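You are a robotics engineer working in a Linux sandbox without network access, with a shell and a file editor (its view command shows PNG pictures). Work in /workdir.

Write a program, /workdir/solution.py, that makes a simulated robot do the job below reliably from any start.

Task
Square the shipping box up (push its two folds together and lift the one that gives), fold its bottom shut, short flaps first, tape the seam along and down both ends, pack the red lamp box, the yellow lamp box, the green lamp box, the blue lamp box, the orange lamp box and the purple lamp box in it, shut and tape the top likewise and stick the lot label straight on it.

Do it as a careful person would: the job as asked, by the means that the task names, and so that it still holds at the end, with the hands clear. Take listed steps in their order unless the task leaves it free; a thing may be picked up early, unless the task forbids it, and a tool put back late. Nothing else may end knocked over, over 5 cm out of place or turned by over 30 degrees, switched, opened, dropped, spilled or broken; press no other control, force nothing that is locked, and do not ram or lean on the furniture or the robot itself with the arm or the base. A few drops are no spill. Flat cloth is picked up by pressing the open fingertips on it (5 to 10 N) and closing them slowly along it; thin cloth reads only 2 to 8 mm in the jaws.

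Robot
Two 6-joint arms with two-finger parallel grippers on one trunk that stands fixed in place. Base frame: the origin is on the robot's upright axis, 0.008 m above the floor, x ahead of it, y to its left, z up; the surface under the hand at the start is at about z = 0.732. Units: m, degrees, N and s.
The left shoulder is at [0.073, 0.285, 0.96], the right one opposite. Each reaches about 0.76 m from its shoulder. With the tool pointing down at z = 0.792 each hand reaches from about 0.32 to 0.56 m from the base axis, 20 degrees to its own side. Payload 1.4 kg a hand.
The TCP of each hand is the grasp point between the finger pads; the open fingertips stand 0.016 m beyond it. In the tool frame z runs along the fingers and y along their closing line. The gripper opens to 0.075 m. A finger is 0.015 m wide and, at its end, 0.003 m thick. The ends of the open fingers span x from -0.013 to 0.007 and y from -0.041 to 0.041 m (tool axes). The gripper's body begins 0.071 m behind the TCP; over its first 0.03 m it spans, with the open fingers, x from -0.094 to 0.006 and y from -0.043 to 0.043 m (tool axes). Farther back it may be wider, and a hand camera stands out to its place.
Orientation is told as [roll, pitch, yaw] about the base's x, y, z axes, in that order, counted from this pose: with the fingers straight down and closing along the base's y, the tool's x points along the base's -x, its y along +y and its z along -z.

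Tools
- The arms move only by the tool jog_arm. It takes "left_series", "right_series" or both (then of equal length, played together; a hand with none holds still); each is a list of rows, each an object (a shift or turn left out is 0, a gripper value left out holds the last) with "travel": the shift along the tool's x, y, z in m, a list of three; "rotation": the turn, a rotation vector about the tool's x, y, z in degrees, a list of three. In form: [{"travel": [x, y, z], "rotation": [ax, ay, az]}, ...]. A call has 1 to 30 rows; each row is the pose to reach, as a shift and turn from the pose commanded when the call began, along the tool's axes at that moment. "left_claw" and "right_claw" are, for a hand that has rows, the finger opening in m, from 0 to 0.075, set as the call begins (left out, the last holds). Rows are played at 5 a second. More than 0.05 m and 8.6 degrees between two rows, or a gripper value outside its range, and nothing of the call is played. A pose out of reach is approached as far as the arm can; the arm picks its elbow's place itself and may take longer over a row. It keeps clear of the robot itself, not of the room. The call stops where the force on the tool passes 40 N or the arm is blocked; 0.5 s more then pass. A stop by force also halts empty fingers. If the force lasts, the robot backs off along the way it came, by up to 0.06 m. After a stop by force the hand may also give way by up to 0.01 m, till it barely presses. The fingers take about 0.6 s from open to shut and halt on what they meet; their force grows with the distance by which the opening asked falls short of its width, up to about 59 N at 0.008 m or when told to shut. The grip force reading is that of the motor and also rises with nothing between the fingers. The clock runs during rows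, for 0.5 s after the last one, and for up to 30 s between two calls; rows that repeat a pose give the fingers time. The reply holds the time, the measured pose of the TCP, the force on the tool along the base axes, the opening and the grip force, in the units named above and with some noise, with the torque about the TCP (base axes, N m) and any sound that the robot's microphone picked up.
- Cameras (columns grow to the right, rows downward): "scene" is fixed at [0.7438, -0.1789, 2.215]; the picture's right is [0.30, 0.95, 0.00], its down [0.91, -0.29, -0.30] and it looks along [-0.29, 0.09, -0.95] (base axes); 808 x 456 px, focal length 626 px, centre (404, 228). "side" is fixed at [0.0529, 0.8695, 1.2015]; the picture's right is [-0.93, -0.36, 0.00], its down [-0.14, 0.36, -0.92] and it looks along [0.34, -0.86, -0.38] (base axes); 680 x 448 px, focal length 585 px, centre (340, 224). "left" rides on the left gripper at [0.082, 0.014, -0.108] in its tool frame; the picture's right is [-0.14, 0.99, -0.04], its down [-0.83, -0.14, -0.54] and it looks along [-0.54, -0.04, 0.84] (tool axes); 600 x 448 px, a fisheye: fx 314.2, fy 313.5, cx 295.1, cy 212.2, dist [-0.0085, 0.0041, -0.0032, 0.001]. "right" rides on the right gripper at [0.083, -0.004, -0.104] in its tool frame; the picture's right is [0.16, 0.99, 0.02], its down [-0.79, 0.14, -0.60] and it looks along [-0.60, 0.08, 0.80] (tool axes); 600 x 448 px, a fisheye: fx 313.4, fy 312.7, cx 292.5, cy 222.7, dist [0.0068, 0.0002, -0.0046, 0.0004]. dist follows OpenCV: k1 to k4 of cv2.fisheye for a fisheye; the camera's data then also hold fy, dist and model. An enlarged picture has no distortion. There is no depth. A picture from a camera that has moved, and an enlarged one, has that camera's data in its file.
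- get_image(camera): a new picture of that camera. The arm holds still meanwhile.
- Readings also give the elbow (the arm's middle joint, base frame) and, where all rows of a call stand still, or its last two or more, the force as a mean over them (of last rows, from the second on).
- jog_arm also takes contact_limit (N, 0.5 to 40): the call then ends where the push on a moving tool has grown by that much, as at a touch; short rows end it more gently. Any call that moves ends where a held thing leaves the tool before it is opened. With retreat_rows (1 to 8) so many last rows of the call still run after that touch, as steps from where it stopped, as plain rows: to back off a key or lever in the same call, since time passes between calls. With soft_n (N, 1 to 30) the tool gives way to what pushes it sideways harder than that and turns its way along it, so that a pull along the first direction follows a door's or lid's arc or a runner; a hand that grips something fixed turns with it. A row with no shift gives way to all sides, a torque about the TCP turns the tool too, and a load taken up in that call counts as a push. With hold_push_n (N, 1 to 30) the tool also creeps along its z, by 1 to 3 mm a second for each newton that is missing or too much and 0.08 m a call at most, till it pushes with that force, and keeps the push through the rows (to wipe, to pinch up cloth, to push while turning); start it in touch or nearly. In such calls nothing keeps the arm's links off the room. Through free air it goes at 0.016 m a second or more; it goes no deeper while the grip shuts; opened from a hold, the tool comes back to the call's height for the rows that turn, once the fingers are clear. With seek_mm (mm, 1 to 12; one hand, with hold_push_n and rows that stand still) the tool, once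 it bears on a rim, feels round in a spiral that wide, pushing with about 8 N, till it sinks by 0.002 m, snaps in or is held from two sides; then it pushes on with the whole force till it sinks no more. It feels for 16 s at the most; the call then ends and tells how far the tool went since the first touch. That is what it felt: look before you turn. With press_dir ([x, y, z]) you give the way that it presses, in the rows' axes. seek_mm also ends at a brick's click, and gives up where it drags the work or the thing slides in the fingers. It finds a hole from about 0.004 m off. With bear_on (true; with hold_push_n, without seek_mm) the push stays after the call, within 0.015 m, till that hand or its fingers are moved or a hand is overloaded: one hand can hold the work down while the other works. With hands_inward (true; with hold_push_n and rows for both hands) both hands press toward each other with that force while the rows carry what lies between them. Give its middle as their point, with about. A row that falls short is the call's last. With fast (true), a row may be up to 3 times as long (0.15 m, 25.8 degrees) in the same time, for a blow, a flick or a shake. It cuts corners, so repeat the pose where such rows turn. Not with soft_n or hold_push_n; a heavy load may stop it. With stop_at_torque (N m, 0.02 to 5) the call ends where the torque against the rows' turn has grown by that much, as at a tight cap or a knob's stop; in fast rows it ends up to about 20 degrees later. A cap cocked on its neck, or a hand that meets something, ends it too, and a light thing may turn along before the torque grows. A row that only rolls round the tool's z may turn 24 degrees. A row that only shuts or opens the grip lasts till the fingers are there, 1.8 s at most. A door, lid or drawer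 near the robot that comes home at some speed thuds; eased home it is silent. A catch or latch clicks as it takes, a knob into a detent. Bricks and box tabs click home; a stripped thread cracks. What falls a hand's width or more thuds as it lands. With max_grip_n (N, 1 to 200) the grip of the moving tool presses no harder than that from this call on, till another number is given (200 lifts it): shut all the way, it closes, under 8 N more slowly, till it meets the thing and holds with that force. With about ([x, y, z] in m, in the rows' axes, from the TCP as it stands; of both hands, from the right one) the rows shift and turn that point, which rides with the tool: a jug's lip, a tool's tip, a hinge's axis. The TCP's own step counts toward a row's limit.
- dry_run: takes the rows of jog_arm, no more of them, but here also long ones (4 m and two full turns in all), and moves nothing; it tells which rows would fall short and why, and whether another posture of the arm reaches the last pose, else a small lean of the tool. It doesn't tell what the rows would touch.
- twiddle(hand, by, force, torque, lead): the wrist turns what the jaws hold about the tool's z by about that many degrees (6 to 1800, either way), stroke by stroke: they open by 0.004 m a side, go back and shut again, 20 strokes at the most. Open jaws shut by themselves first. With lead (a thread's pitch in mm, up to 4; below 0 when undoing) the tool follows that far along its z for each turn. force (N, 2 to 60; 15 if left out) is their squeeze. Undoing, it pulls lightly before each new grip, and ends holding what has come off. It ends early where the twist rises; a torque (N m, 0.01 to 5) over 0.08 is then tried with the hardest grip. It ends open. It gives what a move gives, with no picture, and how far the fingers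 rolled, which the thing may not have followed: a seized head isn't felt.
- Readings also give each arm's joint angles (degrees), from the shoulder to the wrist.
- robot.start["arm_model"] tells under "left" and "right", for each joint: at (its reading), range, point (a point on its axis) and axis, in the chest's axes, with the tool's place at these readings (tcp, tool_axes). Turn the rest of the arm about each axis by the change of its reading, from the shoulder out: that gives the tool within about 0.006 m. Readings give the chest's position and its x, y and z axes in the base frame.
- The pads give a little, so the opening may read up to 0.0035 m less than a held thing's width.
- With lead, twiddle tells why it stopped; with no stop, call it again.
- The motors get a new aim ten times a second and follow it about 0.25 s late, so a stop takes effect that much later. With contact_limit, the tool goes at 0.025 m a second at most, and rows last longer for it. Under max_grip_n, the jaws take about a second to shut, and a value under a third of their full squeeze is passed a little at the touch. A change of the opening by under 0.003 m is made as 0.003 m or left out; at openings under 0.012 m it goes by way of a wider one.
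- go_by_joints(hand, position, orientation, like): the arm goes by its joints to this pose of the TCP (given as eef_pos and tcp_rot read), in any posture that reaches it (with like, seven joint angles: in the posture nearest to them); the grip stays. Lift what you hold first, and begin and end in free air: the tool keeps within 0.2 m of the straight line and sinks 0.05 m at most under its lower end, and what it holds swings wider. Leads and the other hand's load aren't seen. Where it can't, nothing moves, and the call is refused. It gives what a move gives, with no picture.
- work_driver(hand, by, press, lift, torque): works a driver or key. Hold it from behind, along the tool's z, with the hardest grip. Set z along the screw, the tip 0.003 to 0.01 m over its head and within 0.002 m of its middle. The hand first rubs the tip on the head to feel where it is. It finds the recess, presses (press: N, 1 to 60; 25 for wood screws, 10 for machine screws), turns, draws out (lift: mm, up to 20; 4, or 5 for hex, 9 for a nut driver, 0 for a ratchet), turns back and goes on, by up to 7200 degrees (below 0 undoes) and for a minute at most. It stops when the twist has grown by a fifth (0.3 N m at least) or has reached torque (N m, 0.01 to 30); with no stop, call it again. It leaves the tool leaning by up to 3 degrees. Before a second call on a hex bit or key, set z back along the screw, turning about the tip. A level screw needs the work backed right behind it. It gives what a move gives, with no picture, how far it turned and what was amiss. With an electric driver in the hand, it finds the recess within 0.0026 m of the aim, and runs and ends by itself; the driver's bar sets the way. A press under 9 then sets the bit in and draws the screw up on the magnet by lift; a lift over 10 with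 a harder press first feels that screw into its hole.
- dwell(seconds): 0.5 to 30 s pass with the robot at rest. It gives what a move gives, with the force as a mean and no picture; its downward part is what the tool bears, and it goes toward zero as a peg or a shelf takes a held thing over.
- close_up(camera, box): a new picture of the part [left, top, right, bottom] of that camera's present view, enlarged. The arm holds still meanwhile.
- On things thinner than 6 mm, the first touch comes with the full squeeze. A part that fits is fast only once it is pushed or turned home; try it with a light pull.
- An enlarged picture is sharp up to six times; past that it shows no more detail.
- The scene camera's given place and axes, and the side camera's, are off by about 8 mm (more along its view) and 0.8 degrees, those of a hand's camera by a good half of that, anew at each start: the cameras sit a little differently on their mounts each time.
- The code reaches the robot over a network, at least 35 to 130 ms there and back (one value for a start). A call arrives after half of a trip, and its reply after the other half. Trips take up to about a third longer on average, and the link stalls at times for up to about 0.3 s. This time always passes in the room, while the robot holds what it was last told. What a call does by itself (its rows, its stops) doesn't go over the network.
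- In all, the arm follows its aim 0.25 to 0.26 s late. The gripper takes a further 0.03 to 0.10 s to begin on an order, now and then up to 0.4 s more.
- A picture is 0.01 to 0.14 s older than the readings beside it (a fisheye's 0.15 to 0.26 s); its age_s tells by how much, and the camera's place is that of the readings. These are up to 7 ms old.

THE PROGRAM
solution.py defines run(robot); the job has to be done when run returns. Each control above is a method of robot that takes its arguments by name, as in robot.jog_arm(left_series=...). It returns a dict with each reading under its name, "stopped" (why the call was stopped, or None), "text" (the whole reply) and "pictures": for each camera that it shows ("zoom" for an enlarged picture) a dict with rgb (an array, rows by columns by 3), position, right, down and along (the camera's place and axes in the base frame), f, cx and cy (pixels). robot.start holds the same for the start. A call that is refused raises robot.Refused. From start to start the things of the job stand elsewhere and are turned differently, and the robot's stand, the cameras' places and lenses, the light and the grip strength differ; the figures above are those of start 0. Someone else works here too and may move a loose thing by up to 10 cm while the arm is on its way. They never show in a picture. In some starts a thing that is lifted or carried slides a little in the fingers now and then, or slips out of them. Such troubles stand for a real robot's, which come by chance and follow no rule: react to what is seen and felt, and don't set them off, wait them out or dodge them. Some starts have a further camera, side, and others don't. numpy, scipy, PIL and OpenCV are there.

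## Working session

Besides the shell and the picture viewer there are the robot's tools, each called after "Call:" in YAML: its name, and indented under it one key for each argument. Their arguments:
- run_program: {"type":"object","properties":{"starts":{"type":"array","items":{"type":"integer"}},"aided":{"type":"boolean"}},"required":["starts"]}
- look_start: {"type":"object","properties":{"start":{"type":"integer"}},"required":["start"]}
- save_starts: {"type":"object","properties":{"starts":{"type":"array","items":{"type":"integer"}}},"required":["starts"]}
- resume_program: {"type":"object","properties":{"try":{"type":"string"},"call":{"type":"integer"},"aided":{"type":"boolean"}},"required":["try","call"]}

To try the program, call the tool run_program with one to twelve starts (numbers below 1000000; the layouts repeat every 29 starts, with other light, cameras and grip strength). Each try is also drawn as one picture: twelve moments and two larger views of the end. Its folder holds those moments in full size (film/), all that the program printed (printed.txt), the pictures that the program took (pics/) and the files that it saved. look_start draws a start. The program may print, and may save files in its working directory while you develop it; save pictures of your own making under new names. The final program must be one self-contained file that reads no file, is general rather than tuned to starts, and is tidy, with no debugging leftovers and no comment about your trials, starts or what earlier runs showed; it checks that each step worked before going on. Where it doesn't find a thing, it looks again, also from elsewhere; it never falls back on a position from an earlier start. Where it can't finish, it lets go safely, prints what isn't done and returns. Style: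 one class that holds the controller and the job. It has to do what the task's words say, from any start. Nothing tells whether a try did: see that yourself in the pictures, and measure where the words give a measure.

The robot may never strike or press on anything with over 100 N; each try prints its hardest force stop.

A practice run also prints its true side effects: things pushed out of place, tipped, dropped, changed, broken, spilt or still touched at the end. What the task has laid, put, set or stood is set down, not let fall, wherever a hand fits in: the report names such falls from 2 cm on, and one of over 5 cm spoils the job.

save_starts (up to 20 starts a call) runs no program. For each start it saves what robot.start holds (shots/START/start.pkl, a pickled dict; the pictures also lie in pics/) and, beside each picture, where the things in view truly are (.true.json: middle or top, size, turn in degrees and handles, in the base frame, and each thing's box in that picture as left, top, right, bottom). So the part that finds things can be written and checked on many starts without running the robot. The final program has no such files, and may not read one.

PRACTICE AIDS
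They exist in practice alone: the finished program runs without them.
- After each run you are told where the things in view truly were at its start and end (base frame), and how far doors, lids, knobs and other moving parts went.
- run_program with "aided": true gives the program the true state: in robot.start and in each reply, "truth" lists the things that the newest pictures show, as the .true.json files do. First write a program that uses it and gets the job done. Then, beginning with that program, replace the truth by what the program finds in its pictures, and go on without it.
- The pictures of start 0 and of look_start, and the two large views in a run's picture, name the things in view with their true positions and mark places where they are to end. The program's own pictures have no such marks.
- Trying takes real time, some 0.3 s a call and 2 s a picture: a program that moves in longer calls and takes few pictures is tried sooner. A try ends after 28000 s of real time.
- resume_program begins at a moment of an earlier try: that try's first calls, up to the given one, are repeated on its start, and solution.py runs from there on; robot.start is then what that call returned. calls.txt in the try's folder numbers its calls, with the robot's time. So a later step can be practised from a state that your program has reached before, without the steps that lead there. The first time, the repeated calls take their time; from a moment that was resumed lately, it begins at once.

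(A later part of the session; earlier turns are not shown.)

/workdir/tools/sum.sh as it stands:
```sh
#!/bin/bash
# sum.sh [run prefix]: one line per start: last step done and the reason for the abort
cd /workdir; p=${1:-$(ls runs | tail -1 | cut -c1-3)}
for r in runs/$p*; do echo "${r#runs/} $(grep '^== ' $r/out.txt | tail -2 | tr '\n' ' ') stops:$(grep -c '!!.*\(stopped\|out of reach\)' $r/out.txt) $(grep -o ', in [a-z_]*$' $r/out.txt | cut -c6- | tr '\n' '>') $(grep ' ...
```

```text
truly, at the start (base frame, m): shipping box middle [0.472, 0.069, 0.735], turned -88.0 degrees; red lamp box middle [0.316, -0.224, 0.777], turned 42.0 degrees; shipping box inside top [0.423, 0.068, 0.811], turned -88.0 degrees; yellow lamp box middle [0.383, -0.257, 0.777], turned -160.0 degrees; green lamp box middle [0.384, -0.418, 0.777], turned -133.0 degrees; blue lamp box middle [0.371, -0.509, 0.777], turned 38.0 degrees; orange lamp box middle [0.493, -0.281, 0.777], turned 177.0 degrees; purple lamp box middle [0.378, -0.332, 0.777], turned -2.0 degrees; lot label middle [0.499, 0.501, 0.808], turned -67.0 degrees; shipping box front bottom flap middle [0.379, 0.066, 0.735], turned to 0.0 degrees (shut 90.0, open 0.0); shipping box back bottom flap middle [0.383, -0.083, 0.744], turned to 0.0 degrees (shut 90.0, open 0.0); shipping box left bottom flap middle [0.382, 0.102, 0.741], turned to 0.0 degrees (shut 90.0, open 0.0); shipping box back wall middle [0.477, -0.081, 0.744], turned to 178.0 degrees (shut 90.0, open 0.0); shipping box left wall middle [0.471, 0.104, 0.741], turned to 2.0 degrees (shut 90.0, open 0.0); shipping box back top flap middle [0.57, -0.078, 0.744], turned to 0.0 degrees (shut 90.0, open 0.0); shipping box left top flap middle [0.561, 0.107,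 0.741], turned to 0.0 degrees (shut 90.0, open 0.0)
truly, at the end (base frame, m): shipping box middle [0.526, 0.093, 0.79], turned -67.0 degrees; red lamp box middle [0.472, 0.138, 0.784], turned 20.0 degrees; shipping box inside top [0.455, 0.063, 0.741], turned -67.0 degrees; green lamp box middle [0.5, 0.082, 0.78], turned -67.0 degrees; blue lamp box middle [0.412, 0.117, 0.784], turned -70.0 degrees; orange lamp box middle [0.466, -0.006, 0.784], turned 20.0 degrees; purple lamp box middle [0.437, 0.057, 0.78], turned 21.0 degrees; lot label middle [0.492, 0.076, 0.848], turned -157.0 degrees; blue tape gun middle [0.454, 0.343, 0.762], turned 6.0 degrees; shipping box left wall middle [0.412, 0.165, 0.79], turned to 89.1 degrees (shut 90.0, open 0.0); shipping box left top flap middle [0.427, 0.13, 0.842], turned to 89.8 degrees (shut 90.0, open 0.0); shipping box right top flap middle [0.483, -0.006, 0.842], turned to 89.8 degrees (shut 90.0, open 0.0); shipping box back top flap middle [0.42, 0.046, 0.846], turned to 90.1 degrees (shut 90.0, open 0.0); shipping box back wall middle [0.385, 0.031, 0.79], turned to 90.9 degrees (shut 90.0, open 0.0); shipping box right wall middle [0.498, -0.041, 0.79], turned to 89.1 degrees (shut 90.0, open 0.0); label feeder middle [0.535, 0.516, 0.77], turned -67.0 degrees
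truly, parts that move: shipping box front bottom flap turns from 90 (shut) to 0 (open) degrees: 0 at the start, -3.1 to 90.3 on the way, 90 at the end; shipping box back bottom flap turns from 90 (shut) to 0 (open) degrees: 0 at the start, -4.7 to 90.3 on the way, 90 at the end; shipping box left bottom flap turns from 90 (shut) to 0 (open) degrees: 0 at the start, 0 to 107.1 on the way, 89.7 at the end; shipping box back wall turns from 90 (shut) to 0 (open) degrees: 178 at the start, 45 to 178 on the way, 90.9 at the end; shipping box left wall turns from 90 (shut) to 0 (open) degrees: 2 at the start, 2 to 135 on the way, 89.1 at the end; shipping box back top flap turns from 90 (shut) to 0 (open) degrees: 0 at the start, -4.6 to 90.3 on the way, 90.1 at the end; shipping box left top flap turns from 90 (shut) to 0 (open) degrees: 0 at the start, 0 to 96 on the way, 89.8 at the end; shipping box front top flap turns from 90 (shut) to 0 (open) degrees: 0 at the start, -2.5 to 90.3 on the way, 90.1 at the end

start 8: the program ran to its end; ended at 1052 s after 535 calls; force stops 0; side effects: none; picture: runs/120_start8/film.png
truly, at the start (base frame, m): shipping box middle [0.373, 0.03, 0.749], turned -80.0 degrees; red lamp box middle [0.353, -0.513, 0.789], turned -118.0 degrees; shipping box inside top [0.325, 0.021, 0.826], turned -80.0 degrees; yellow lamp box middle [0.393, -0.33, 0.789], turned 113.0 degrees; green lamp box middle [0.431, -0.46, 0.789], turned 86.0 degrees; blue lamp box middle [0.522, -0.24, 0.789], turned 10.0 degrees; orange lamp box middle [0.321, -0.31, 0.789], turned -175.0 degrees; purple lamp box middle [0.564, -0.349, 0.789], turned 174.0 degrees; lot label middle [0.443, 0.488, 0.822], turned -97.0 degrees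; shipping box left bottom flap middle [0.279, 0.049, 0.755], turned to 0.0 degrees (shut 90.0, open 0.0); shipping box front bottom flap middle [0.281, 0.014, 0.749], turned to 0.0 degrees (shut 90.0, open 0.0); shipping box left wall middle [0.368, 0.064, 0.755], turned to 2.0 degrees (shut 90.0, open 0.0); shipping box back bottom flap middle [0.306, -0.134, 0.758], turned to 0.0 degrees (shut 90.0, open 0.0); shipping box back wall middle [0.399, -0.118, 0.758], turned to 178.0 degrees (shut 90.0, open 0.0); shipping box left top flap middle [0.456, 0.08, 0.755], turned to 0.0 degrees (shut 90.0, open 0.0); shipping box front top flap middle [0.466, 0.046, 0.749], turned to 0.0 degrees (shut 90.0, open 0.0)
truly, at the end (base frame, m): shipping box middle [0.517, 0.085, 0.805], turned -71.0 degrees; red lamp box middle [0.468, 0.13, 0.796], turned -166.0 degrees; shipping box inside top [0.445, 0.061, 0.755], turned -71.0 degrees; yellow lamp box middle [0.511, 0.012, 0.796], turned -165.0 degrees; green lamp box middle [0.492, 0.074, 0.792], turned 107.0 degrees; blue lamp box middle [0.412, 0.118, 0.796], turned 16.0 degrees; orange lamp box middle [0.453, -0.002, 0.796], turned 16.0 degrees; purple lamp box middle [0.429, 0.06, 0.792], turned 108.0 degrees; lot label middle [0.482, 0.071, 0.862], turned -161.0 degrees; label feeder middle [0.481, 0.484, 0.785], turned -97.0 degrees; blue tape gun middle [0.455, 0.32, 0.776], turned -5.0 degrees; shipping box right top flap middle [0.468, -0.01, 0.856], turned to 89.8 degrees (shut 90.0, open 0.0); shipping box left wall middle [0.409, 0.166, 0.805], turned to 89.1 degrees (shut 90.0, open 0.0); shipping box left top flap middle [0.422, 0.13, 0.856], turned to 89.8 degrees (shut 90.0, open 0.0); shipping box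 back top flap middle [0.409, 0.046, 0.86], turned to 90.0 degrees (shut 90.0, open 0.0); shipping box back wall middle [0.372, 0.034, 0.805], turned to 90.9 degrees (shut 90.0, open 0.0)
truly, parts that move: shipping box left bottom flap turns from 90 (shut) to 0 (open) degrees: 0 at the start, 0 to 108.3 on the way, 89.7 at the end; shipping box front bottom flap turns from 90 (shut) to 0 (open) degrees: 0 at the start, -4.8 to 90.3 on the way, 90 at the end; shipping box left wall turns from 90 (shut) to 0 (open) degrees: 2 at the start, 2 to 135 on the way, 89.1 at the end; shipping box back bottom flap turns from 90 (shut) to 0 (open) degrees: 0 at the start, -6.6 to 90.3 on the way, 90 at the end; shipping box back wall turns from 90 (shut) to 0 (open) degrees: 178 at the start, 45 to 178 on the way, 90.9 at the end; shipping box left top flap turns from 90 (shut) to 0 (open) degrees: 0 at the start, 0 to 94.8 on the way, 89.8 at the end; shipping box front top flap turns from 90 (shut) to 0 (open) degrees: 0 at the start, -0.4 to 90.3 on the way, 90.2 at the end; shipping box back top flap turns from 90 (shut) to 0 (open) degrees: 0 at the start, -1.9 to 90.3 on the way, 90 at the end

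start 10: the program ran to its end; ended at 275 s after 134 calls; force stops 0; side effects: none; picture: runs/120_start10/film.png
truly, at the start (base frame, m): shipping box middle [0.419, 0.146, 0.734], turned -112.0 degrees; red lamp box middle [0.346, -0.217, 0.775], turned 84.0 degrees; shipping box inside top [0.373, 0.165, 0.811], turned -112.0 degrees; yellow lamp box middle [0.43, -0.211, 0.775], turned -143.0 degrees; green lamp box middle [0.424, -0.406, 0.775], turned -8.0 degrees; blue lamp box middle [0.454, -0.281, 0.775], turned -24.0 degrees; orange lamp box middle [0.378, -0.344, 0.775], turned 153.0 degrees; purple lamp box middle [0.572, -0.337, 0.775], turned 121.0 degrees; lot label middle [0.335, 0.534, 0.808], turned -76.0 degrees; shipping box back bottom flap middle [0.275, 0.043, 0.743], turned to 0.0 degrees (shut 90.0, open 0.0); shipping box right bottom flap middle [0.265, 0.009, 0.737], turned to -0.0 degrees (shut 90.0, open 0.0); shipping box back wall middle [0.362, 0.008, 0.743], turned to 178.0 degrees (shut 90.0, open 0.0); shipping box right wall middle [0.348, -0.025, 0.737], turned to 2.0 degrees (shut 90.0, open 0.0); shipping box front bottom flap middle [0.332, 0.182, 0.734], turned to 0.0 degrees (shut 90.0, open 0.0); shipping box left bottom flap middle [0.349, 0.213, 0.741], turned to 0.0 degrees (shut 90.0, open 0.0); shipping box back top flap middle [0.449, -0.028, 0.743], turned to 0.0 degrees (shut 90.0, open 0.0)
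truly, at the end (base frame, m): shipping box middle [0.398, 0.091, 0.734], turned -91.0 degrees; red lamp box middle [0.346, -0.217, 0.775], turned 84.0 degrees; shipping box inside top [0.348, 0.092, 0.811], turned -91.0 degrees; yellow lamp box middle [0.381, -0.474, 0.775], turned -104.0 degrees; green lamp box middle [0.424, -0.406, 0.775], turned -8.0 degrees; blue lamp box middle [0.454, -0.281, 0.775], turned -24.0 degrees; orange lamp box middle [0.378, -0.344, 0.775], turned 153.0 degrees; purple lamp box middle [0.572, -0.337, 0.775], turned 121.0 degrees; lot label middle [0.335, 0.534, 0.808], turned -76.0 degrees; shipping box back bottom flap middle [0.304, 0.098, 0.888], turned to -0.0 degrees (shut 90.0, open 0.0); shipping box right bottom flap middle [0.305, -0.017, 0.811], turned to -0.1 degrees (shut 90.0, open 0.0); shipping box back wall middle [0.398, 0.095, 0.888], turned to 88.3 degrees (shut 90.0, open 0.0); shipping box left bottom flap middle [0.311, 0.207, 0.811], turned to -0.0 degrees (shut 90.0, open 0.0); shipping box front bottom flap middle [0.304, 0.093, 0.734], turned to 0.2 degrees (shut 90.0, open 0.0); shipping box right wall middle [0.395, -0.019, 0.811], turned to 91.7 degrees (shut 90.0, open 0.0); shipping box left wall middle [0.4, 0.205, 0.811], turned to 91.7 degrees (shut 90.0, open 0.0)
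truly, parts that move: shipping box back bottom flap turns from 90 (shut) to 0 (open) degrees: 0 at the start, 0 to 0 on the way, -0 at the end; shipping box right bottom flap turns from 90 (shut) to 0 (open) degrees: -0 at the start, -0.1 to -0 on the way, -0.1 at the end; shipping box back wall turns from 90 (shut) to 0 (open) degrees: 178 at the start, 45 to 178 on the way, 88.3 at the end; shipping box right wall turns from 90 (shut) to 0 (open) degrees: 2 at the start, 2 to 135 on the way, 91.7 at the end; shipping box front bottom flap turns from 90 (shut) to 0 (open) degrees: 0 at the start, 0 to 0.2 on the way, 0.2 at the end; shipping box left bottom flap turns from 90 (shut) to 0 (open) degrees: 0 at the start, 0 to 0 on the way, -0 at the end; shipping box back top flap turns from 90 (shut) to 0 (open) degrees: 0 at the start, 0 to 0 on the way, -0 at the end; shipping box left wall turns from 90 (shut) to 0 (open) degrees: 2 at the start, 2 to 135 on the way, 91.7 at the end

start 12: the program ran to its end; ended at 1172 s after 561 calls; force stops 0; side effects: none; picture: runs/120_start12/film.png
truly, at the start (base frame, m): shipping box middle [0.465, 0.079, 0.735], turned -85.0 degrees; red lamp box middle [0.315, -0.213, 0.776], turned 60.0 degrees; shipping box inside top [0.416, 0.074, 0.812], turned -85.0 degrees; yellow lamp box middle [0.327, -0.452, 0.776], turned -15.0 degrees; green lamp box middle [0.514, -0.405, 0.776], turned 123.0 degrees; blue lamp box middle [0.414, -0.378, 0.776], turned -27.0 degrees; orange lamp box middle [0.525, -0.317, 0.776], turned -42.0 degrees; purple lamp box middle [0.426, -0.268, 0.776], turned -40.0 degrees; lot label middle [0.468, 0.44, 0.809], turned -95.0 degrees; shipping box left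 bottom flap middle [0.373, 0.106, 0.742], turned to 0.0 degrees (shut 90.0, open 0.0); shipping box front bottom flap middle [0.372, 0.07, 0.735], turned to 0.0 degrees (shut 90.0, open 0.0); shipping box back bottom flap middle [0.385, -0.079, 0.744], turned to 0.0 degrees (shut 90.0, open 0.0); shipping box left wall middle [0.462, 0.114, 0.742], turned to 2.0 degrees (shut 90.0, open 0.0); shipping box right bottom flap middle [0.393, -0.113, 0.738], turned to -0.0 degrees (shut 90.0, open 0.0); shipping box back wall middle [0.479, -0.07, 0.744], turned to 178.0 degrees (shut 90.0, open 0.0); packing tape roll middle [0.503, -0.576, 0.757], turned -43.0 degrees
truly, at the end (base frame, m): shipping box middle [0.52, 0.015, 0.791], turned -66.0 degrees; red lamp box middle [0.466, 0.059, 0.783], turned 20.0 degrees; shipping box inside top [0.45, -0.016, 0.741], turned -66.0 degrees; yellow lamp box middle [0.517, -0.058, 0.783], turned 110.0 degrees; green lamp box middle [0.491, 0.004, 0.779], turned -159.0 degrees; blue lamp box middle [0.405, 0.035, 0.783], turned -159.0 degrees; orange lamp box middle [0.458, -0.083, 0.783], turned 22.0 degrees; purple lamp box middle [0.429, -0.024, 0.779], turned 23.0 degrees; lot label middle [0.483, -0.001, 0.849], turned -156.0 degrees; label feeder middle [0.506, 0.437, 0.771], turned -95.0 degrees
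truly, parts that move: shipping box left bottom flap turns from 90 (shut) to 0 (open) degrees: 0 at the start, 0 to 109 on the way, 89.7 at the end; shipping box front bottom flap turns from 90 (shut) to 0 (open) degrees: 0 at the start, -6.8 to 90.3 on the way, 90 at the end; shipping box back bottom flap turns from 90 (shut) to 0 (open) degrees: 0 at the start, -4.7 to 90.3 on the way, 90 at the end; shipping box left wall turns from 90 (shut) to 0 (open) degrees: 2 at the start, 2 to 135 on the way, 88.9 at the end; shipping box right bottom flap turns from 90 (shut) to 0 (open) degrees: -0 at the start, -0 to 105.7 on the way, 89.7 at the end; shipping box back wall turns from 90 (shut) to 0 (open) degrees: 178 at the start, 45 to 178 on the way, 91.1 at the end; shipping box left top flap turns from 90 (shut) to 0 (open) degrees: 0 at the start, 0 to 98.9 on the way, 89.9 at the end; shipping box front top flap turns from 90 (shut) to 0 (open) degrees: 0 at the start, -1.2 to 90.3 on the way, 90.2 at the end

start 17: the program ran to its end; ended at 331 s after 160 calls; force stops 1, the hardest at 40 N; side effects: small carton back bottom is still touched; picture: runs/120_start17/film.png
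truly, at the start (base frame, m): red lamp box middle [0.6, -0.232, 0.787], turned -146.0 degrees; shipping box inside top [0.456, 0.149, 0.824], turned -86.0 degrees; yellow lamp box middle [0.384, -0.202, 0.787], turned 75.0 degrees; green lamp box middle [0.462, -0.434, 0.787], turned 131.0 degrees; blue lamp box middle [0.529, -0.375, 0.787], turned -83.0 degrees; orange lamp box middle [0.399, -0.304, 0.787], turned -175.0 degrees; purple lamp box middle [0.49, -0.188, 0.787], turned -64.0 degrees; lot label middle [0.462, 0.494, 0.82], turned -90.0 degrees; shipping box front bottom flap middle [0.412, 0.146, 0.747], turned to 0.0 degrees (shut 90.0, open 0.0); shipping box back bottom flap middle [0.422, -0.004, 0.756], turned to 0.0 degrees (shut 90.0, open 0.0); shipping box left bottom flap middle [0.413, 0.181, 0.754], turned to 0.0 degrees (shut 90.0, open 0.0); shipping box back wall middle [0.515, 0.002, 0.756], turned to 178.0 degrees (shut 90.0, open 0.0); shipping box left wall middle [0.503, 0.187, 0.754], turned to 2.0 degrees (shut 90.0, open 0.0); shipping box left top flap middle [0.593, 0.193, 0.754], turned to 0.0 degrees (shut 90.0, open 0.0); shipping box front top flap middle [0.599, 0.158, 0.747], turned to 0.0 degrees (shut 90.0, open 0.0); shipping box back top flap middle [0.609, 0.009, 0.756], turned to 0.0 degrees (shut 90.0, open 0.0)
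truly, at the end (base frame, m): shipping box middle [0.35, 0.031, 0.877], turned -68.0 degrees; red lamp box middle [0.6, -0.232, 0.787], turned -146.0 degrees; shipping box inside top [0.421, 0.06, 0.927], turned -68.0 degrees; yellow lamp box middle [0.384, -0.202, 0.787], turned 75.0 degrees; green lamp box middle [0.462, -0.434, 0.787], turned 131.0 degrees; blue lamp box middle [0.529, -0.375, 0.787], turned -83.0 degrees; orange lamp box middle [0.399, -0.304, 0.787], turned -175.0 degrees; purple lamp box middle [0.49, -0.188, 0.787], turned -64.0 degrees; lot label middle [0.462, 0.494, 0.82], turned -90.0 degrees; shipping box back bottom flap middle [0.459, 0.069, 0.934], turned to 90.0 degrees (shut 90.0, open 0.0); shipping box left bottom flap middle [0.393, 0.125, 0.929], turned to 89.7 degrees (shut 90.0, open 0.0); shipping box right bottom flap middle [0.451, -0.01, 0.931], turned to 89.7 degrees (shut 90.0, open 0.0); shipping box left wall middle [0.381, 0.161, 0.876], turned to 87.6 degrees (shut 90.0, open 0.0); shipping box front bottom flap middle [0.348, 0.032, 0.971], turned to -1.4 degrees (shut 90.0, open 0.0); shipping box back wall middle [0.495, 0.083, 0.878], turned to 92.4 degrees (shut 90.0, open 0.0); shipping box right wall middle [0.464, -0.047, 0.879], turned to 87.6 degrees (shut 90.0, open 0.0)
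truly, parts that move: shipping box front bottom flap turns from 90 (shut) to 0 (open) degrees: 0 at the start, -4.6 to 0 on the way, -1.4 at the end; shipping box back bottom flap turns from 90 (shut) to 0 (open) degrees: 0 at the start, -4.9 to 90 on the way, 90 at the end; shipping box left bottom flap turns from 90 (shut) to 0 (open) degrees: 0 at the start, 0 to 109 on the way, 89.7 at the end; shipping box back wall turns from 90 (shut) to 0 (open) degrees: 178 at the start, 45 to 178 on the way, 92.4 at the end; shipping box left wall turns from 90 (shut) to 0 (open) degrees: 2 at the start, 2 to 135 on the way, 87.6 at the end; shipping box left top flap turns from 90 (shut) to 0 (open) degrees: 0 at the start, 0 to 0 on the way, 0 at the end; shipping box front top flap turns from 90 (shut) to 0 (open) degrees: 0 at the start, 0 to 1.6 on the way, 1.6 at the end; shipping box back top flap turns from 90 (shut) to 0 (open) degrees: 0 at the start, 0 to 0 on the way, 0 at the end

start 20: the program ran to its end; ended at 1205 s after 579 calls; force stops 0; side effects: none; picture: runs/120_start20/film.png
truly, at the start (base frame, m): shipping box middle [0.417, 0.18, 0.747], turned -86.0 degrees; red lamp box middle [0.336, -0.121, 0.786], turned -69.0 degrees; shipping box inside top [0.367, 0.177, 0.824], turned -86.0 degrees; yellow lamp box middle [0.578, -0.147, 0.786], turned -163.0 degrees; green lamp box middle [0.417, -0.139, 0.786], turned 76.0 degrees; blue lamp box middle [0.346, -0.195, 0.786], turned -71.0 degrees; orange lamp box middle [0.363, -0.388, 0.786], turned 24.0 degrees; purple lamp box middle [0.529, -0.235, 0.786], turned 114.0 degrees; lot label middle [0.336, 0.556, 0.82], turned -88.0 degrees; shipping box back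 bottom flap middle [0.333, 0.025, 0.756], turned to 0.0 degrees (shut 90.0, open 0.0); shipping box front bottom flap middle [0.323, 0.174, 0.747], turned to 0.0 degrees (shut 90.0, open 0.0); shipping box left bottom flap middle [0.325, 0.21, 0.753], turned to 0.0 degrees (shut 90.0, open 0.0); shipping box back wall middle [0.426, 0.031, 0.756], turned to 178.0 degrees (shut 90.0, open 0.0); shipping box left wall middle [0.415, 0.215, 0.753], turned to 2.0 degrees (shut 90.0, open 0.0); packing tape roll middle [0.514, -0.441, 0.768], turned 18.0 degrees; shipping box back top flap middle [0.52, 0.037, 0.756], turned to 0.0 degrees (shut 90.0, open 0.0)
truly, at the end (base frame, m): shipping box middle [0.521, 0.09, 0.803], turned -70.0 degrees; red lamp box middle [0.47, 0.138, 0.794], turned -70.0 degrees; shipping box inside top [0.449, 0.064, 0.753], turned -70.0 degrees; yellow lamp box middle [0.518, 0.019, 0.794], turned 23.0 degrees; green lamp box middle [0.494, 0.084, 0.79], turned -158.0 degrees; blue lamp box middle [0.409, 0.117, 0.794], turned -159.0 degrees; orange lamp box middle [0.458, -0.003, 0.794], turned -158.0 degrees; purple lamp box middle [0.433, 0.059, 0.79], turned -69.0 degrees; lot label middle [0.485, 0.075, 0.86], turned -160.0 degrees; packing tape roll middle [0.514, -0.441, 0.768], turned 18.0 degrees; shipping box left top flap middle [0.426, 0.13, 0.854], turned to 89.8 degrees (shut 90.0, open 0.0); shipping box left wall middle [0.411, 0.165, 0.803], turned to 87.5 degrees (shut 90.0, open 0.0); label feeder middle [0.374, 0.558, 0.783], turned -88.0 degrees
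truly, parts that move: shipping box back bottom flap turns from 90 (shut) to 0 (open) degrees: 0 at the start, -4.7 to 90.3 on the way, 90 at the end; shipping box front bottom flap turns from 90 (shut) to 0 (open) degrees: 0 at the start, -3.4 to 90.3 on the way, 90 at the end; shipping box left bottom flap turns from 90 (shut) to 0 (open) degrees: 0 at the start, 0 to 112.5 on the way, 89.7 at the end; shipping box back wall turns from 90 (shut) to 0 (open) degrees: 178 at the start, 45 to 178 on the way, 92.5 at the end; shipping box left wall turns from 90 (shut) to 0 (open) degrees: 2 at the start, 2 to 135 on the way, 87.5 at the end; shipping box back top flap turns from 90 (shut) to 0 (open) degrees: 0 at the start, -5.2 to 90.3 on the way, 90.1 at the end; shipping box left top flap turns from 90 (shut) to 0 (open) degrees: 0 at the start, 0 to 98.5 on the way, 89.8 at the end; shipping box front top flap turns from 90 (shut) to 0 (open) degrees: 0 at the start, -0.6 to 90.3 on the way, 90.1 at the end

start 26: the program ran to its end; ended at 1110 s after 544 calls; force stops 0; side effects: none; picture: runs/120_start26/film.png
truly, at the start (base frame, m): shipping box middle [0.467, 0.145, 0.738], turned -88.0 degrees; red lamp box middle [0.34, -0.25, 0.779], turned -153.0 degrees; shipping box inside top [0.418, 0.144, 0.815], turned -88.0 degrees; yellow lamp box middle [0.37, -0.418, 0.779], turned 113.0 degrees; green lamp box middle [0.334, -0.144, 0.779], turned 92.0 degrees; blue lamp box middle [0.535, -0.141, 0.779], turned -76.0 degrees; orange lamp box middle [0.356, -0.336, 0.779], turned 160.0 degrees; purple lamp box middle [0.495, -0.291, 0.779], turned -51.0 degrees; lot label middle [0.41, 0.568, 0.811], turned -86.0 degrees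; shipping box back bottom flap middle [0.379, -0.008, 0.747], turned to 0.0 degrees (shut 90.0, open 0.0); shipping box front bottom flap middle [0.373, 0.142, 0.738], turned to 0.0 degrees (shut 90.0, open 0.0); shipping box left bottom flap middle [0.376, 0.177, 0.745], turned to 0.0 degrees (shut 90.0, open 0.0); shipping box right bottom flap middle [0.384, -0.043, 0.741], turned to -0.0 degrees (shut 90.0, open 0.0); shipping box back wall middle [0.473, -0.004, 0.747], turned to 178.0 degrees (shut 90.0, open 0.0); shipping box left wall middle [0.466, 0.181, 0.745], turned to 2.0 degrees (shut 90.0, open 0.0); shipping box right wall middle [0.474, -0.04, 0.741], turned to 2.0 degrees (shut 90.0, open 0.0)
truly, at the end (base frame, m): shipping box middle [0.522, 0.105, 0.794], turned -61.0 degrees; red lamp box middle [0.462, 0.146, 0.786], turned -154.0 degrees; shipping box inside top [0.455, 0.068, 0.744], turned -61.0 degrees; green lamp box middle [0.494, 0.088, 0.782], turned 118.0 degrees; blue lamp box middle [0.406, 0.117, 0.786], turned -154.0 degrees; purple lamp box middle [0.437, 0.06, 0.782], turned 28.0 degrees; lot label middle [0.488, 0.087, 0.851], turned -151.0 degrees; packing tape roll middle [0.527, -0.449, 0.76], turned 71.0 degrees; shipping box left top flap middle [0.421, 0.132, 0.846], turned to 89.9 degrees (shut 90.0, open 0.0); blue tape gun middle [0.405, 0.39, 0.765], turned 9.0 degrees; shipping box left wall middle [0.402, 0.165, 0.794], turned to 89.0 degrees (shut 90.0, open 0.0)
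truly, parts that move: shipping box back bottom flap turns from 90 (shut) to 0 (open) degrees: 0 at the start, -5 to 90.3 on the way, 90 at the end; shipping box front bottom flap turns from 90 (shut) to 0 (open) degrees: 0 at the start, -5.4 to 90.3 on the way, 90 at the end; shipping box left bottom flap turns from 90 (shut) to 0 (open) degrees: 0 at the start, 0 to 107.6 on the way, 89.7 at the end; shipping box right bottom flap turns from 90 (shut) to 0 (open) degrees: -0 at the start, -0 to 107.2 on the way, 89.7 at the end; shipping box back wall turns from 90 (shut) to 0 (open) degrees: 178 at the start, 45 to 178 on the way, 91 at the end; shipping box left wall turns from 90 (shut) to 0 (open) degrees: 2 at the start, 2 to 135 on the way, 89 at the end; shipping box right wall turns from 90 (shut) to 0 (open) degrees: 2 at the start, 2 to 91.7 on the way, 89 at the end; shipping box back top flap turns from 90 (shut) to 0 (open) degrees: 0 at the start, -4.5 to 90.3 on the way, 90.2 at the end

start 0: the program ran to its end; ended at 197 s after 107 calls; force stops 1, the hardest at 40 N; side effects: the hand isn't clear of small carton; picture: runs/120_start0/film.png
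truly, at the start (base frame, m): shipping box middle [0.376, 0.024, 0.733], turned -95.0 degrees; red lamp box middle [0.451, -0.425, 0.774], turned 109.0 degrees; shipping box inside top [0.327, 0.028, 0.81], turned -95.0 degrees; yellow lamp box middle [0.371, -0.567, 0.774], turned -118.0 degrees; green lamp box middle [0.291, -0.366, 0.774], turned -100.0 degrees; blue lamp box middle [0.374, -0.293, 0.774], turned -75.0 degrees; orange lamp box middle [0.566, -0.272, 0.774], turned 73.0 degrees; purple lamp box middle [0.455, -0.336, 0.774], turned -155.0 degrees; lot label middle [0.386, 0.468, 0.806], turned -91.0 degrees; shipping box front bottom flap middle [0.283, 0.032, 0.733], turned to 0.0 degrees (shut 90.0, open 0.0); shipping box left bottom flap middle [0.289, 0.066, 0.74], turned to 0.0 degrees (shut 90.0, open 0.0); shipping box back bottom flap middle [0.271, -0.118, 0.742], turned to 0.0 degrees (shut 90.0, open 0.0); shipping box left wall middle [0.379, 0.059, 0.74], turned to 2.0 degrees (shut 90.0, open 0.0); shipping box back wall middle [0.364, -0.125, 0.742], turned to 178.0 degrees (shut 90.0, open 0.0); shipping box right bottom flap middle [0.272, -0.153, 0.736], turned to -0.0 degrees (shut 90.0, open 0.0); shipping box right wall middle [0.361, -0.16, 0.736], turned to 2.0 degrees (shut 90.0, open 0.0)
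truly, at the end (base frame, m): shipping box middle [0.428, 0.086, 0.733], turned -78.0 degrees; red lamp box middle [0.451, -0.425, 0.774], turned 109.0 degrees; shipping box inside top [0.379, 0.076, 0.81], turned -78.0 degrees; yellow lamp box middle [0.371, -0.567, 0.774], turned -118.0 degrees; green lamp box middle [0.291, -0.366, 0.774], turned -100.0 degrees; blue lamp box middle [0.374, -0.293, 0.774], turned -75.0 degrees; orange lamp box middle [0.566, -0.272, 0.774], turned 73.0 degrees; purple lamp box middle [0.455, -0.336, 0.774], turned -155.0 degrees; lot label middle [0.386, 0.468, 0.806], turned -91.0 degrees; shipping box left wall middle [0.421, 0.121, 0.74], turned to 2.0 degrees (shut 90.0, open 0.0); shipping box right wall middle [0.465, -0.095, 0.736], turned to 2.0 degrees (shut 90.0, open 0.0); shipping box left bottom flap middle [0.332, 0.103, 0.74], turned to 0.0 degrees (shut 90.0, open 0.0); shipping box back wall middle [0.458, -0.061, 0.742], turned to 178.0 degrees (shut 90.0, open 0.0); shipping box right bottom flap middle [0.376, -0.113, 0.736], turned to -0.0 degrees (shut 90.0, open 0.0); shipping box left top flap middle [0.509, 0.139, 0.74], turned to 0.0 degrees (shut 90.0, open 0.0); shipping box front bottom flap middle [0.336, 0.067, 0.733], turned to 0.0 degrees (shut 90.0, open 0.0)
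truly, parts that move: shipping box front bottom flap turns from 90 (shut) to 0 (open) degrees: 0 at the start, 0 to 0 on the way, 0 at the end; shipping box left bottom flap turns from 90 (shut) to 0 (open) degrees: 0 at the start, 0 to 0 on the way, 0 at the end; shipping box back bottom flap turns from 90 (shut) to 0 (open) degrees: 0 at the start, 0 to 0 on the way, 0 at the end; shipping box left wall turns from 90 (shut) to 0 (open) degrees: 2 at the start, 2 to 2 on the way, 2 at the end; shipping box back wall turns from 90 (shut) to 0 (open) degrees: 178 at the start, 178 to 178 on the way, 178 at the end; shipping box right bottom flap turns from 90 (shut) to 0 (open) degrees: -0 at the start, -0 to -0 on the way, -0 at the end; shipping box right wall turns from 90 (shut) to 0 (open) degrees: 2 at the start, 2 to 2 on the way, 2 at the end; shipping box back top flap turns from 90 (shut) to 0 (open) degrees: 0 at the start, 0 to 0 on the way, 0 at the end

start 14: the program ran to its end; ended at 1115 s after 550 calls; force stops 0; side effects: none; picture: runs/120_start14/film.png
truly, at the start (base frame, m): shipping box middle [0.521, -0.067, 0.739], turned -90.0 degrees; red lamp box middle [0.452, -0.467, 0.78], turned 172.0 degrees; shipping box inside top [0.472, -0.066, 0.816], turned -90.0 degrees; yellow lamp box middle [0.341, -0.311, 0.78], turned 48.0 degrees; green lamp box middle [0.332, -0.506, 0.78], turned -105.0 degrees; blue lamp box middle [0.542, -0.489, 0.78], turned 118.0 degrees; orange lamp box middle [0.336, -0.582, 0.78], turned 62.0 degrees; purple lamp box middle [0.587, -0.393, 0.78], turned 124.0 degrees; lot label middle [0.502, 0.366, 0.812], turned -84.0 degrees; shipping box back bottom flap middle [0.427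, -0.216, 0.748], turned to 0.0 degrees (shut 90.0, open 0.0); shipping box right bottom flap middle [0.431, -0.251, 0.742], turned to -0.0 degrees (shut 90.0, open 0.0); label feeder middle [0.54, 0.369, 0.775], turned -84.0 degrees; blue tape gun middle [0.497, 0.184, 0.766], turned -6.0 degrees; shipping box right wall middle [0.521, -0.252, 0.742], turned to 2.0 degrees (shut 90.0, open 0.0); shipping box back wall middle [0.521, -0.216, 0.748], turned to 178.0 degrees (shut 90.0, open 0.0); shipping box front bottom flap middle [0.427, -0.066, 0.739], turned to 0.0 degrees (shut 90.0, open 0.0)
truly, at the end (base frame, m): shipping box middle [0.518, -0.026, 0.795], turned -65.0 degrees; red lamp box middle [0.461, 0.017, 0.788], turned -157.0 degrees; shipping box inside top [0.449, -0.059, 0.745], turned -65.0 degrees; yellow lamp box middle [0.521, -0.102, 0.788], turned -154.0 degrees; green lamp box middle [0.491, -0.041, 0.784], turned -63.0 degrees; blue lamp box middle [0.402, -0.006, 0.788], turned -157.0 degrees; orange lamp box middle [0.463, -0.127, 0.788], turned -156.0 degrees; purple lamp box middle [0.429, -0.064, 0.784], turned -65.0 degrees; lot label middle [0.483, -0.044, 0.852], turned -155.0 degrees
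truly, parts that move: shipping box back bottom flap turns from 90 (shut) to 0 (open) degrees: 0 at the start, -6.9 to 90.3 on the way, 90 at the end; shipping box right bottom flap turns from 90 (shut) to 0 (open) degrees: -0 at the start, -0 to 108 on the way, 89.7 at the end; shipping box right wall turns from 90 (shut) to 0 (open) degrees: 2 at the start, 2 to 135 on the way, 88.8 at the end; shipping box back wall turns from 90 (shut) to 0 (open) degrees: 178 at the start, 45 to 178 on the way, 91.2 at the end; shipping box front bottom flap turns from 90 (shut) to 0 (open) degrees: 0 at the start, -5.6 to 90.3 on the way, 90 at the end; shipping box left bottom flap turns from 90 (shut) to 0 (open) degrees: 0 at the start, 0 to 108.3 on the way, 89.7 at the end; shipping box left wall turns from 90 (shut) to 0 (open) degrees: 2 at the start, 2 to 135 on the way, 88.8 at the end; shipping box left top flap turns from 90 (shut) to 0 (open) degrees: 0 at the start, 0 to 97.8 on the way, 89.9 at the end
```

```bash
cd /workdir && bash tools/sum.sh 120 | cut -c1-260; grep -H "AGAIN\|FALLEN" runs/120*/out.txt | sed 's/:.*  AGAIN/ AGAIN/' | cut -c1-120
```

```text
120_start0 == [90] t=152.4 s2 == [107] t=196.7 end  stops:1 move>move>play>expect> RuntimeError: a move was cut short: stopped in row 9 (left hand): the force on the tool passed its limit at 40 N (the readings are from after the stop
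120_start10 == [131] t=249.9 s3 == [134] t=275.2 end  stops:1 travel>travel>play>expect> RuntimeError: a move was cut short: stopped in row 28 (left hand): the arm was blocked (arm near the robot's body); the commanded pose is now the meas
120_start12 == [561] t=1171.9 s19 == [561] t=1171.9 end  stops:2  
120_start14 == [550] t=1114.7 s19 == [550] t=1114.7 end  stops:0  
120_start17 == [135] t=269.0 s4 == [160] t=330.8 end  stops:1 move>move>play>expect> RuntimeError: a move was cut short: stopped in row 13 (right hand): the force on the tool passed its limit at 40 N (the readings are from after the st
120_start20 == [579] t=1204.2 s19 == [579] t=1204.2 end  stops:2  
120_start22 == [583] t=1158.6 s19 == [583] t=1158.6 end  stops:2  
120_start23 == [91] t=166.2 s2 == [287] t=627.0 end  stops:0 run>main>see_through>insist>square_up>slide_carton>reach_folds>locate> RuntimeError: the carton isn't to be seen
120_start26 == [544] t=1110.1 s19 == [544] t=1110.1 end  stops:0  
120_start3 == [530] t=1032.5 s19 == [530] t=1032.5 end  stops:0  
120_start4 == [597] t=1187.4 s19 == [597] t=1187.4 end  stops:0  
120_start8 == [535] t=1051.8 s19 == [535] t=1051.8 end  stops:0  
runs/120_start12/out.txt:   FALLEN ('left', 'gun') [0.5041 0.2313 0.8106]
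runs/120_start23/out.txt AGAIN: the carton doesn't open
runs/120_start23/out.txt AGAIN: the carton doesn't open
```

```bash
cd /workdir && for s in 0 10 17 23; do echo "== $s"; awk '/ s2$/{on=1} on' runs/120_start$s/out.txt | grep -v "^ *~\|^ *\^\|File \"sol" | tail -32 | cut -c1-260; done
```

```text
== 0
== [90] t=152.4 s2
   done: lay the tape gun ready cpu 14
   squaring place [  0.4305   0.0884 -79.5314] 2.8238010225973347
[106] !! stopped in row 9 (left hand): the force on the tool passed its limit at 40 N (the readings are from after the stop); the commanded pose is now the measured one
ABORT ^^^^^^^^^^^^^^^^^^^^^^^^^^^^^^^^^^^^^^^^^^^^^^^^^^^^^^^^^^^^
    s.worst = (0,); BoxPacker.move(s, *a, **k); s.mark()
    self.play({hand: [self.command(hand, row) for row in rows[hand]] for hand in ways}, claws)
    self.expect("held thing" in stopped, "a move was cut short: " + stopped)
    raise RuntimeError(trouble)
RuntimeError: a move was cut short: stopped in row 9 (left hand): the force on the tool passed its limit at 40 N (the readings are from after the stop); the commanded pose is now the measured one


== [107] t=196.7 end
== 10
== [90] t=145.6 s2
   done: lay the tape gun ready cpu 12
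   squaring place [  0.4027   0.1473 -87.4297] 1.723679376842535
[97] reach (travel) -2.9 right [-27.  31.  58.  89.  91. -13.]
   squaring place [  0.3921   0.1006 -88.1593] 2.679909583884935
fold -0.0009
17 0.0152
[  0.3945   0.1034 -89.8   ] [  0.3975   0.0856 -91.5602  92.8012]
  [131] squared T: [0.398, 0.091, 0.734] -91.0 0 in [0.348, 0.092, 0.811] th [91.7, 91.7] bb=0 lb=0 rb=0

== [131] t=249.9 s3
   done: square the box up cpu 26
[132] !! stopped in row 28 (left hand): the arm was blocked (arm near the robot's body); the commanded pose is now the measured one
ABORT p
    self.travel("left", shifted(pinch, -0.075 * mix(yaw, Y, -X)), 0.05)
    s.worst = (0,); BoxPacker.travel(s, *a, **k); s.mark()
    self.play({hand: way}, None if claw is None else {hand: claw})
    self.expect("held thing" in stopped, "a move was cut short: " + stopped)
    raise RuntimeError(trouble)
RuntimeError: a move was cut short: stopped in row 28 (left hand): the arm was blocked (arm near the robot's body); the commanded pose is now the measured one


== [134] t=275.2 end
== 17

== [135] t=269.0 s4
   done: stand it on its head cpu 16
   box [  0.428   0.065 -71.216  86.68    0.      2.741   4.515   0.627] 0.94
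   box [  0.426   0.07  -71.501  87.372  -0.     55.502   3.664   1.451] 1.02
   miss left [ 5. -1.  3.]
  [139] (0, 56, 0, 0) T: [0.351, 0.048, 0.877] -71.0 90 in [0.423, 0.073, 0.926] th [87.5, 92.5] bb=0 fb=0 ft=1 lb=0 rb=107
   box [  0.423   0.073 -71.349  87.131  -0.195  55.703   1.377   1.667] 0.99
   box [  0.427   0.071 -71.66   87.68   -0.747  55.725   2.114  55.857] 1.01
   miss right [-6. -3.  2.]
  [145] (0, 56, 0, 56) T: [0.354, 0.05, 0.877] -72.0 90 in [0.426, 0.074, 0.926] th [87.8, 92.2] bb=0 fb=0 lb=109 lt=0 rb=54
[146] reach -15.0 right [45. 64. 14. 81. 80. 34.]
   box [  0.43    0.069 -72.093  87.953   0.     55.901   2.674  55.955] 0.97
   box [  0.431   0.065 -71.754  87.347  -1.065  90.      2.798  89.924] 0.93
   miss right [-1. -1. -1.]
  [150] (0, 90, 0, 90) T: [0.356, 0.045, 0.877] -72.0 90 in [0.429, 0.069, 0.926] th [87.4, 92.6] bb=0 fb=-1 lb=90 lt=0 rb=98
   box [  0.43    0.064 -71.943  88.466   0.     89.973  40.119  90.   ] 0.99
   miss left [-2. -1.  1.]
  [153] (0, 90, 40, 90) T: [0.358, 0.045, 0.877] -72.0 90 in [0.431, 0.069, 0.926] th [87.4, 92.6] bb=43 fb=-3 lb=90 lt=0 rb=98
   box [  0.422   0.052 -69.285  88.286  -0.947  90.007  89.744  90.   ] 0.75
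   miss left [ 0. 11.  7.]
  [156] (0, 90, 90, 90) T: [0.351, 0.029, 0.876] -69.0 90 in [0.423, 0.056, 0.926] th [87.4, 92.6] bb=70 fb=-1 lb=87 lt=0 rb=89
[158] !! stopped in row 13 (right hand): the force on the tool passed its limit at 40 N (the readings are from after the stop); the commanded pose is now the measured one
ABORT ^^^^^^^^^^^^^^^^^^^^^^^^^^^^^^^^^^^^^^^^^^^^^^^^^^^^^^^^^^
    s.worst = (0,); BoxPacker.move(s, *a, **k); s.mark()
    self.play({hand: [self.command(hand, row) for row in rows[hand]] for hand in ways}, claws)
    self.expect("held thing" in stopped, "a move was cut short: " + stopped)
    raise RuntimeError(trouble)
RuntimeError: a move was cut short: stopped in row 13 (right hand): the force on the tool passed its limit at 40 N (the readings are from after the stop); the commanded pose is now the measured one


== [160] t=330.8 end
== 23
== [91] t=166.2 s2
   done: lay the tape gun ready cpu 21
   squaring place [  0.4792   0.212  -65.4786] 2.5538844100280933
fold 0.0009
26 0.0422
[  0.4863   0.2113 -68.0846] None
  [123] squared T: [0.405, 0.322, 0.751] -69.0 0 in [0.359, 0.304, 0.828] th [9.7] bb=0 fb=0 ft=0 lb=0 lt=0
   AGAIN: the carton doesn't open
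   squaring place [  0.4719   0.2125 -65.0627] 2.556975374543072
   AGAIN: the carton doesn't open
   squaring place [  0.4829   0.1986 -60.6587] 2.560007340463038
ABORT e 2173, in run
    try: main(s)
    t=time.process_time(); s.see_through(step); s.done=i+1; s.mark(f's{i+1}'); P('   done:',what,'cpu',round(time.process_time()-t))
    return step()
    result = attempt()
    self.slide_carton(best)
    hold = self.reach_folds(lambda: hold_of(self.choose(score, [(-10, 22), (-25, 10), (-0.115, 0.04)], 8, 6)))
    place = self.locate("carton", "left")
    raise RuntimeError(f"the {title(name)} isn't to be seen")
RuntimeError: the carton isn't to be seen


== [287] t=627.0 end
```

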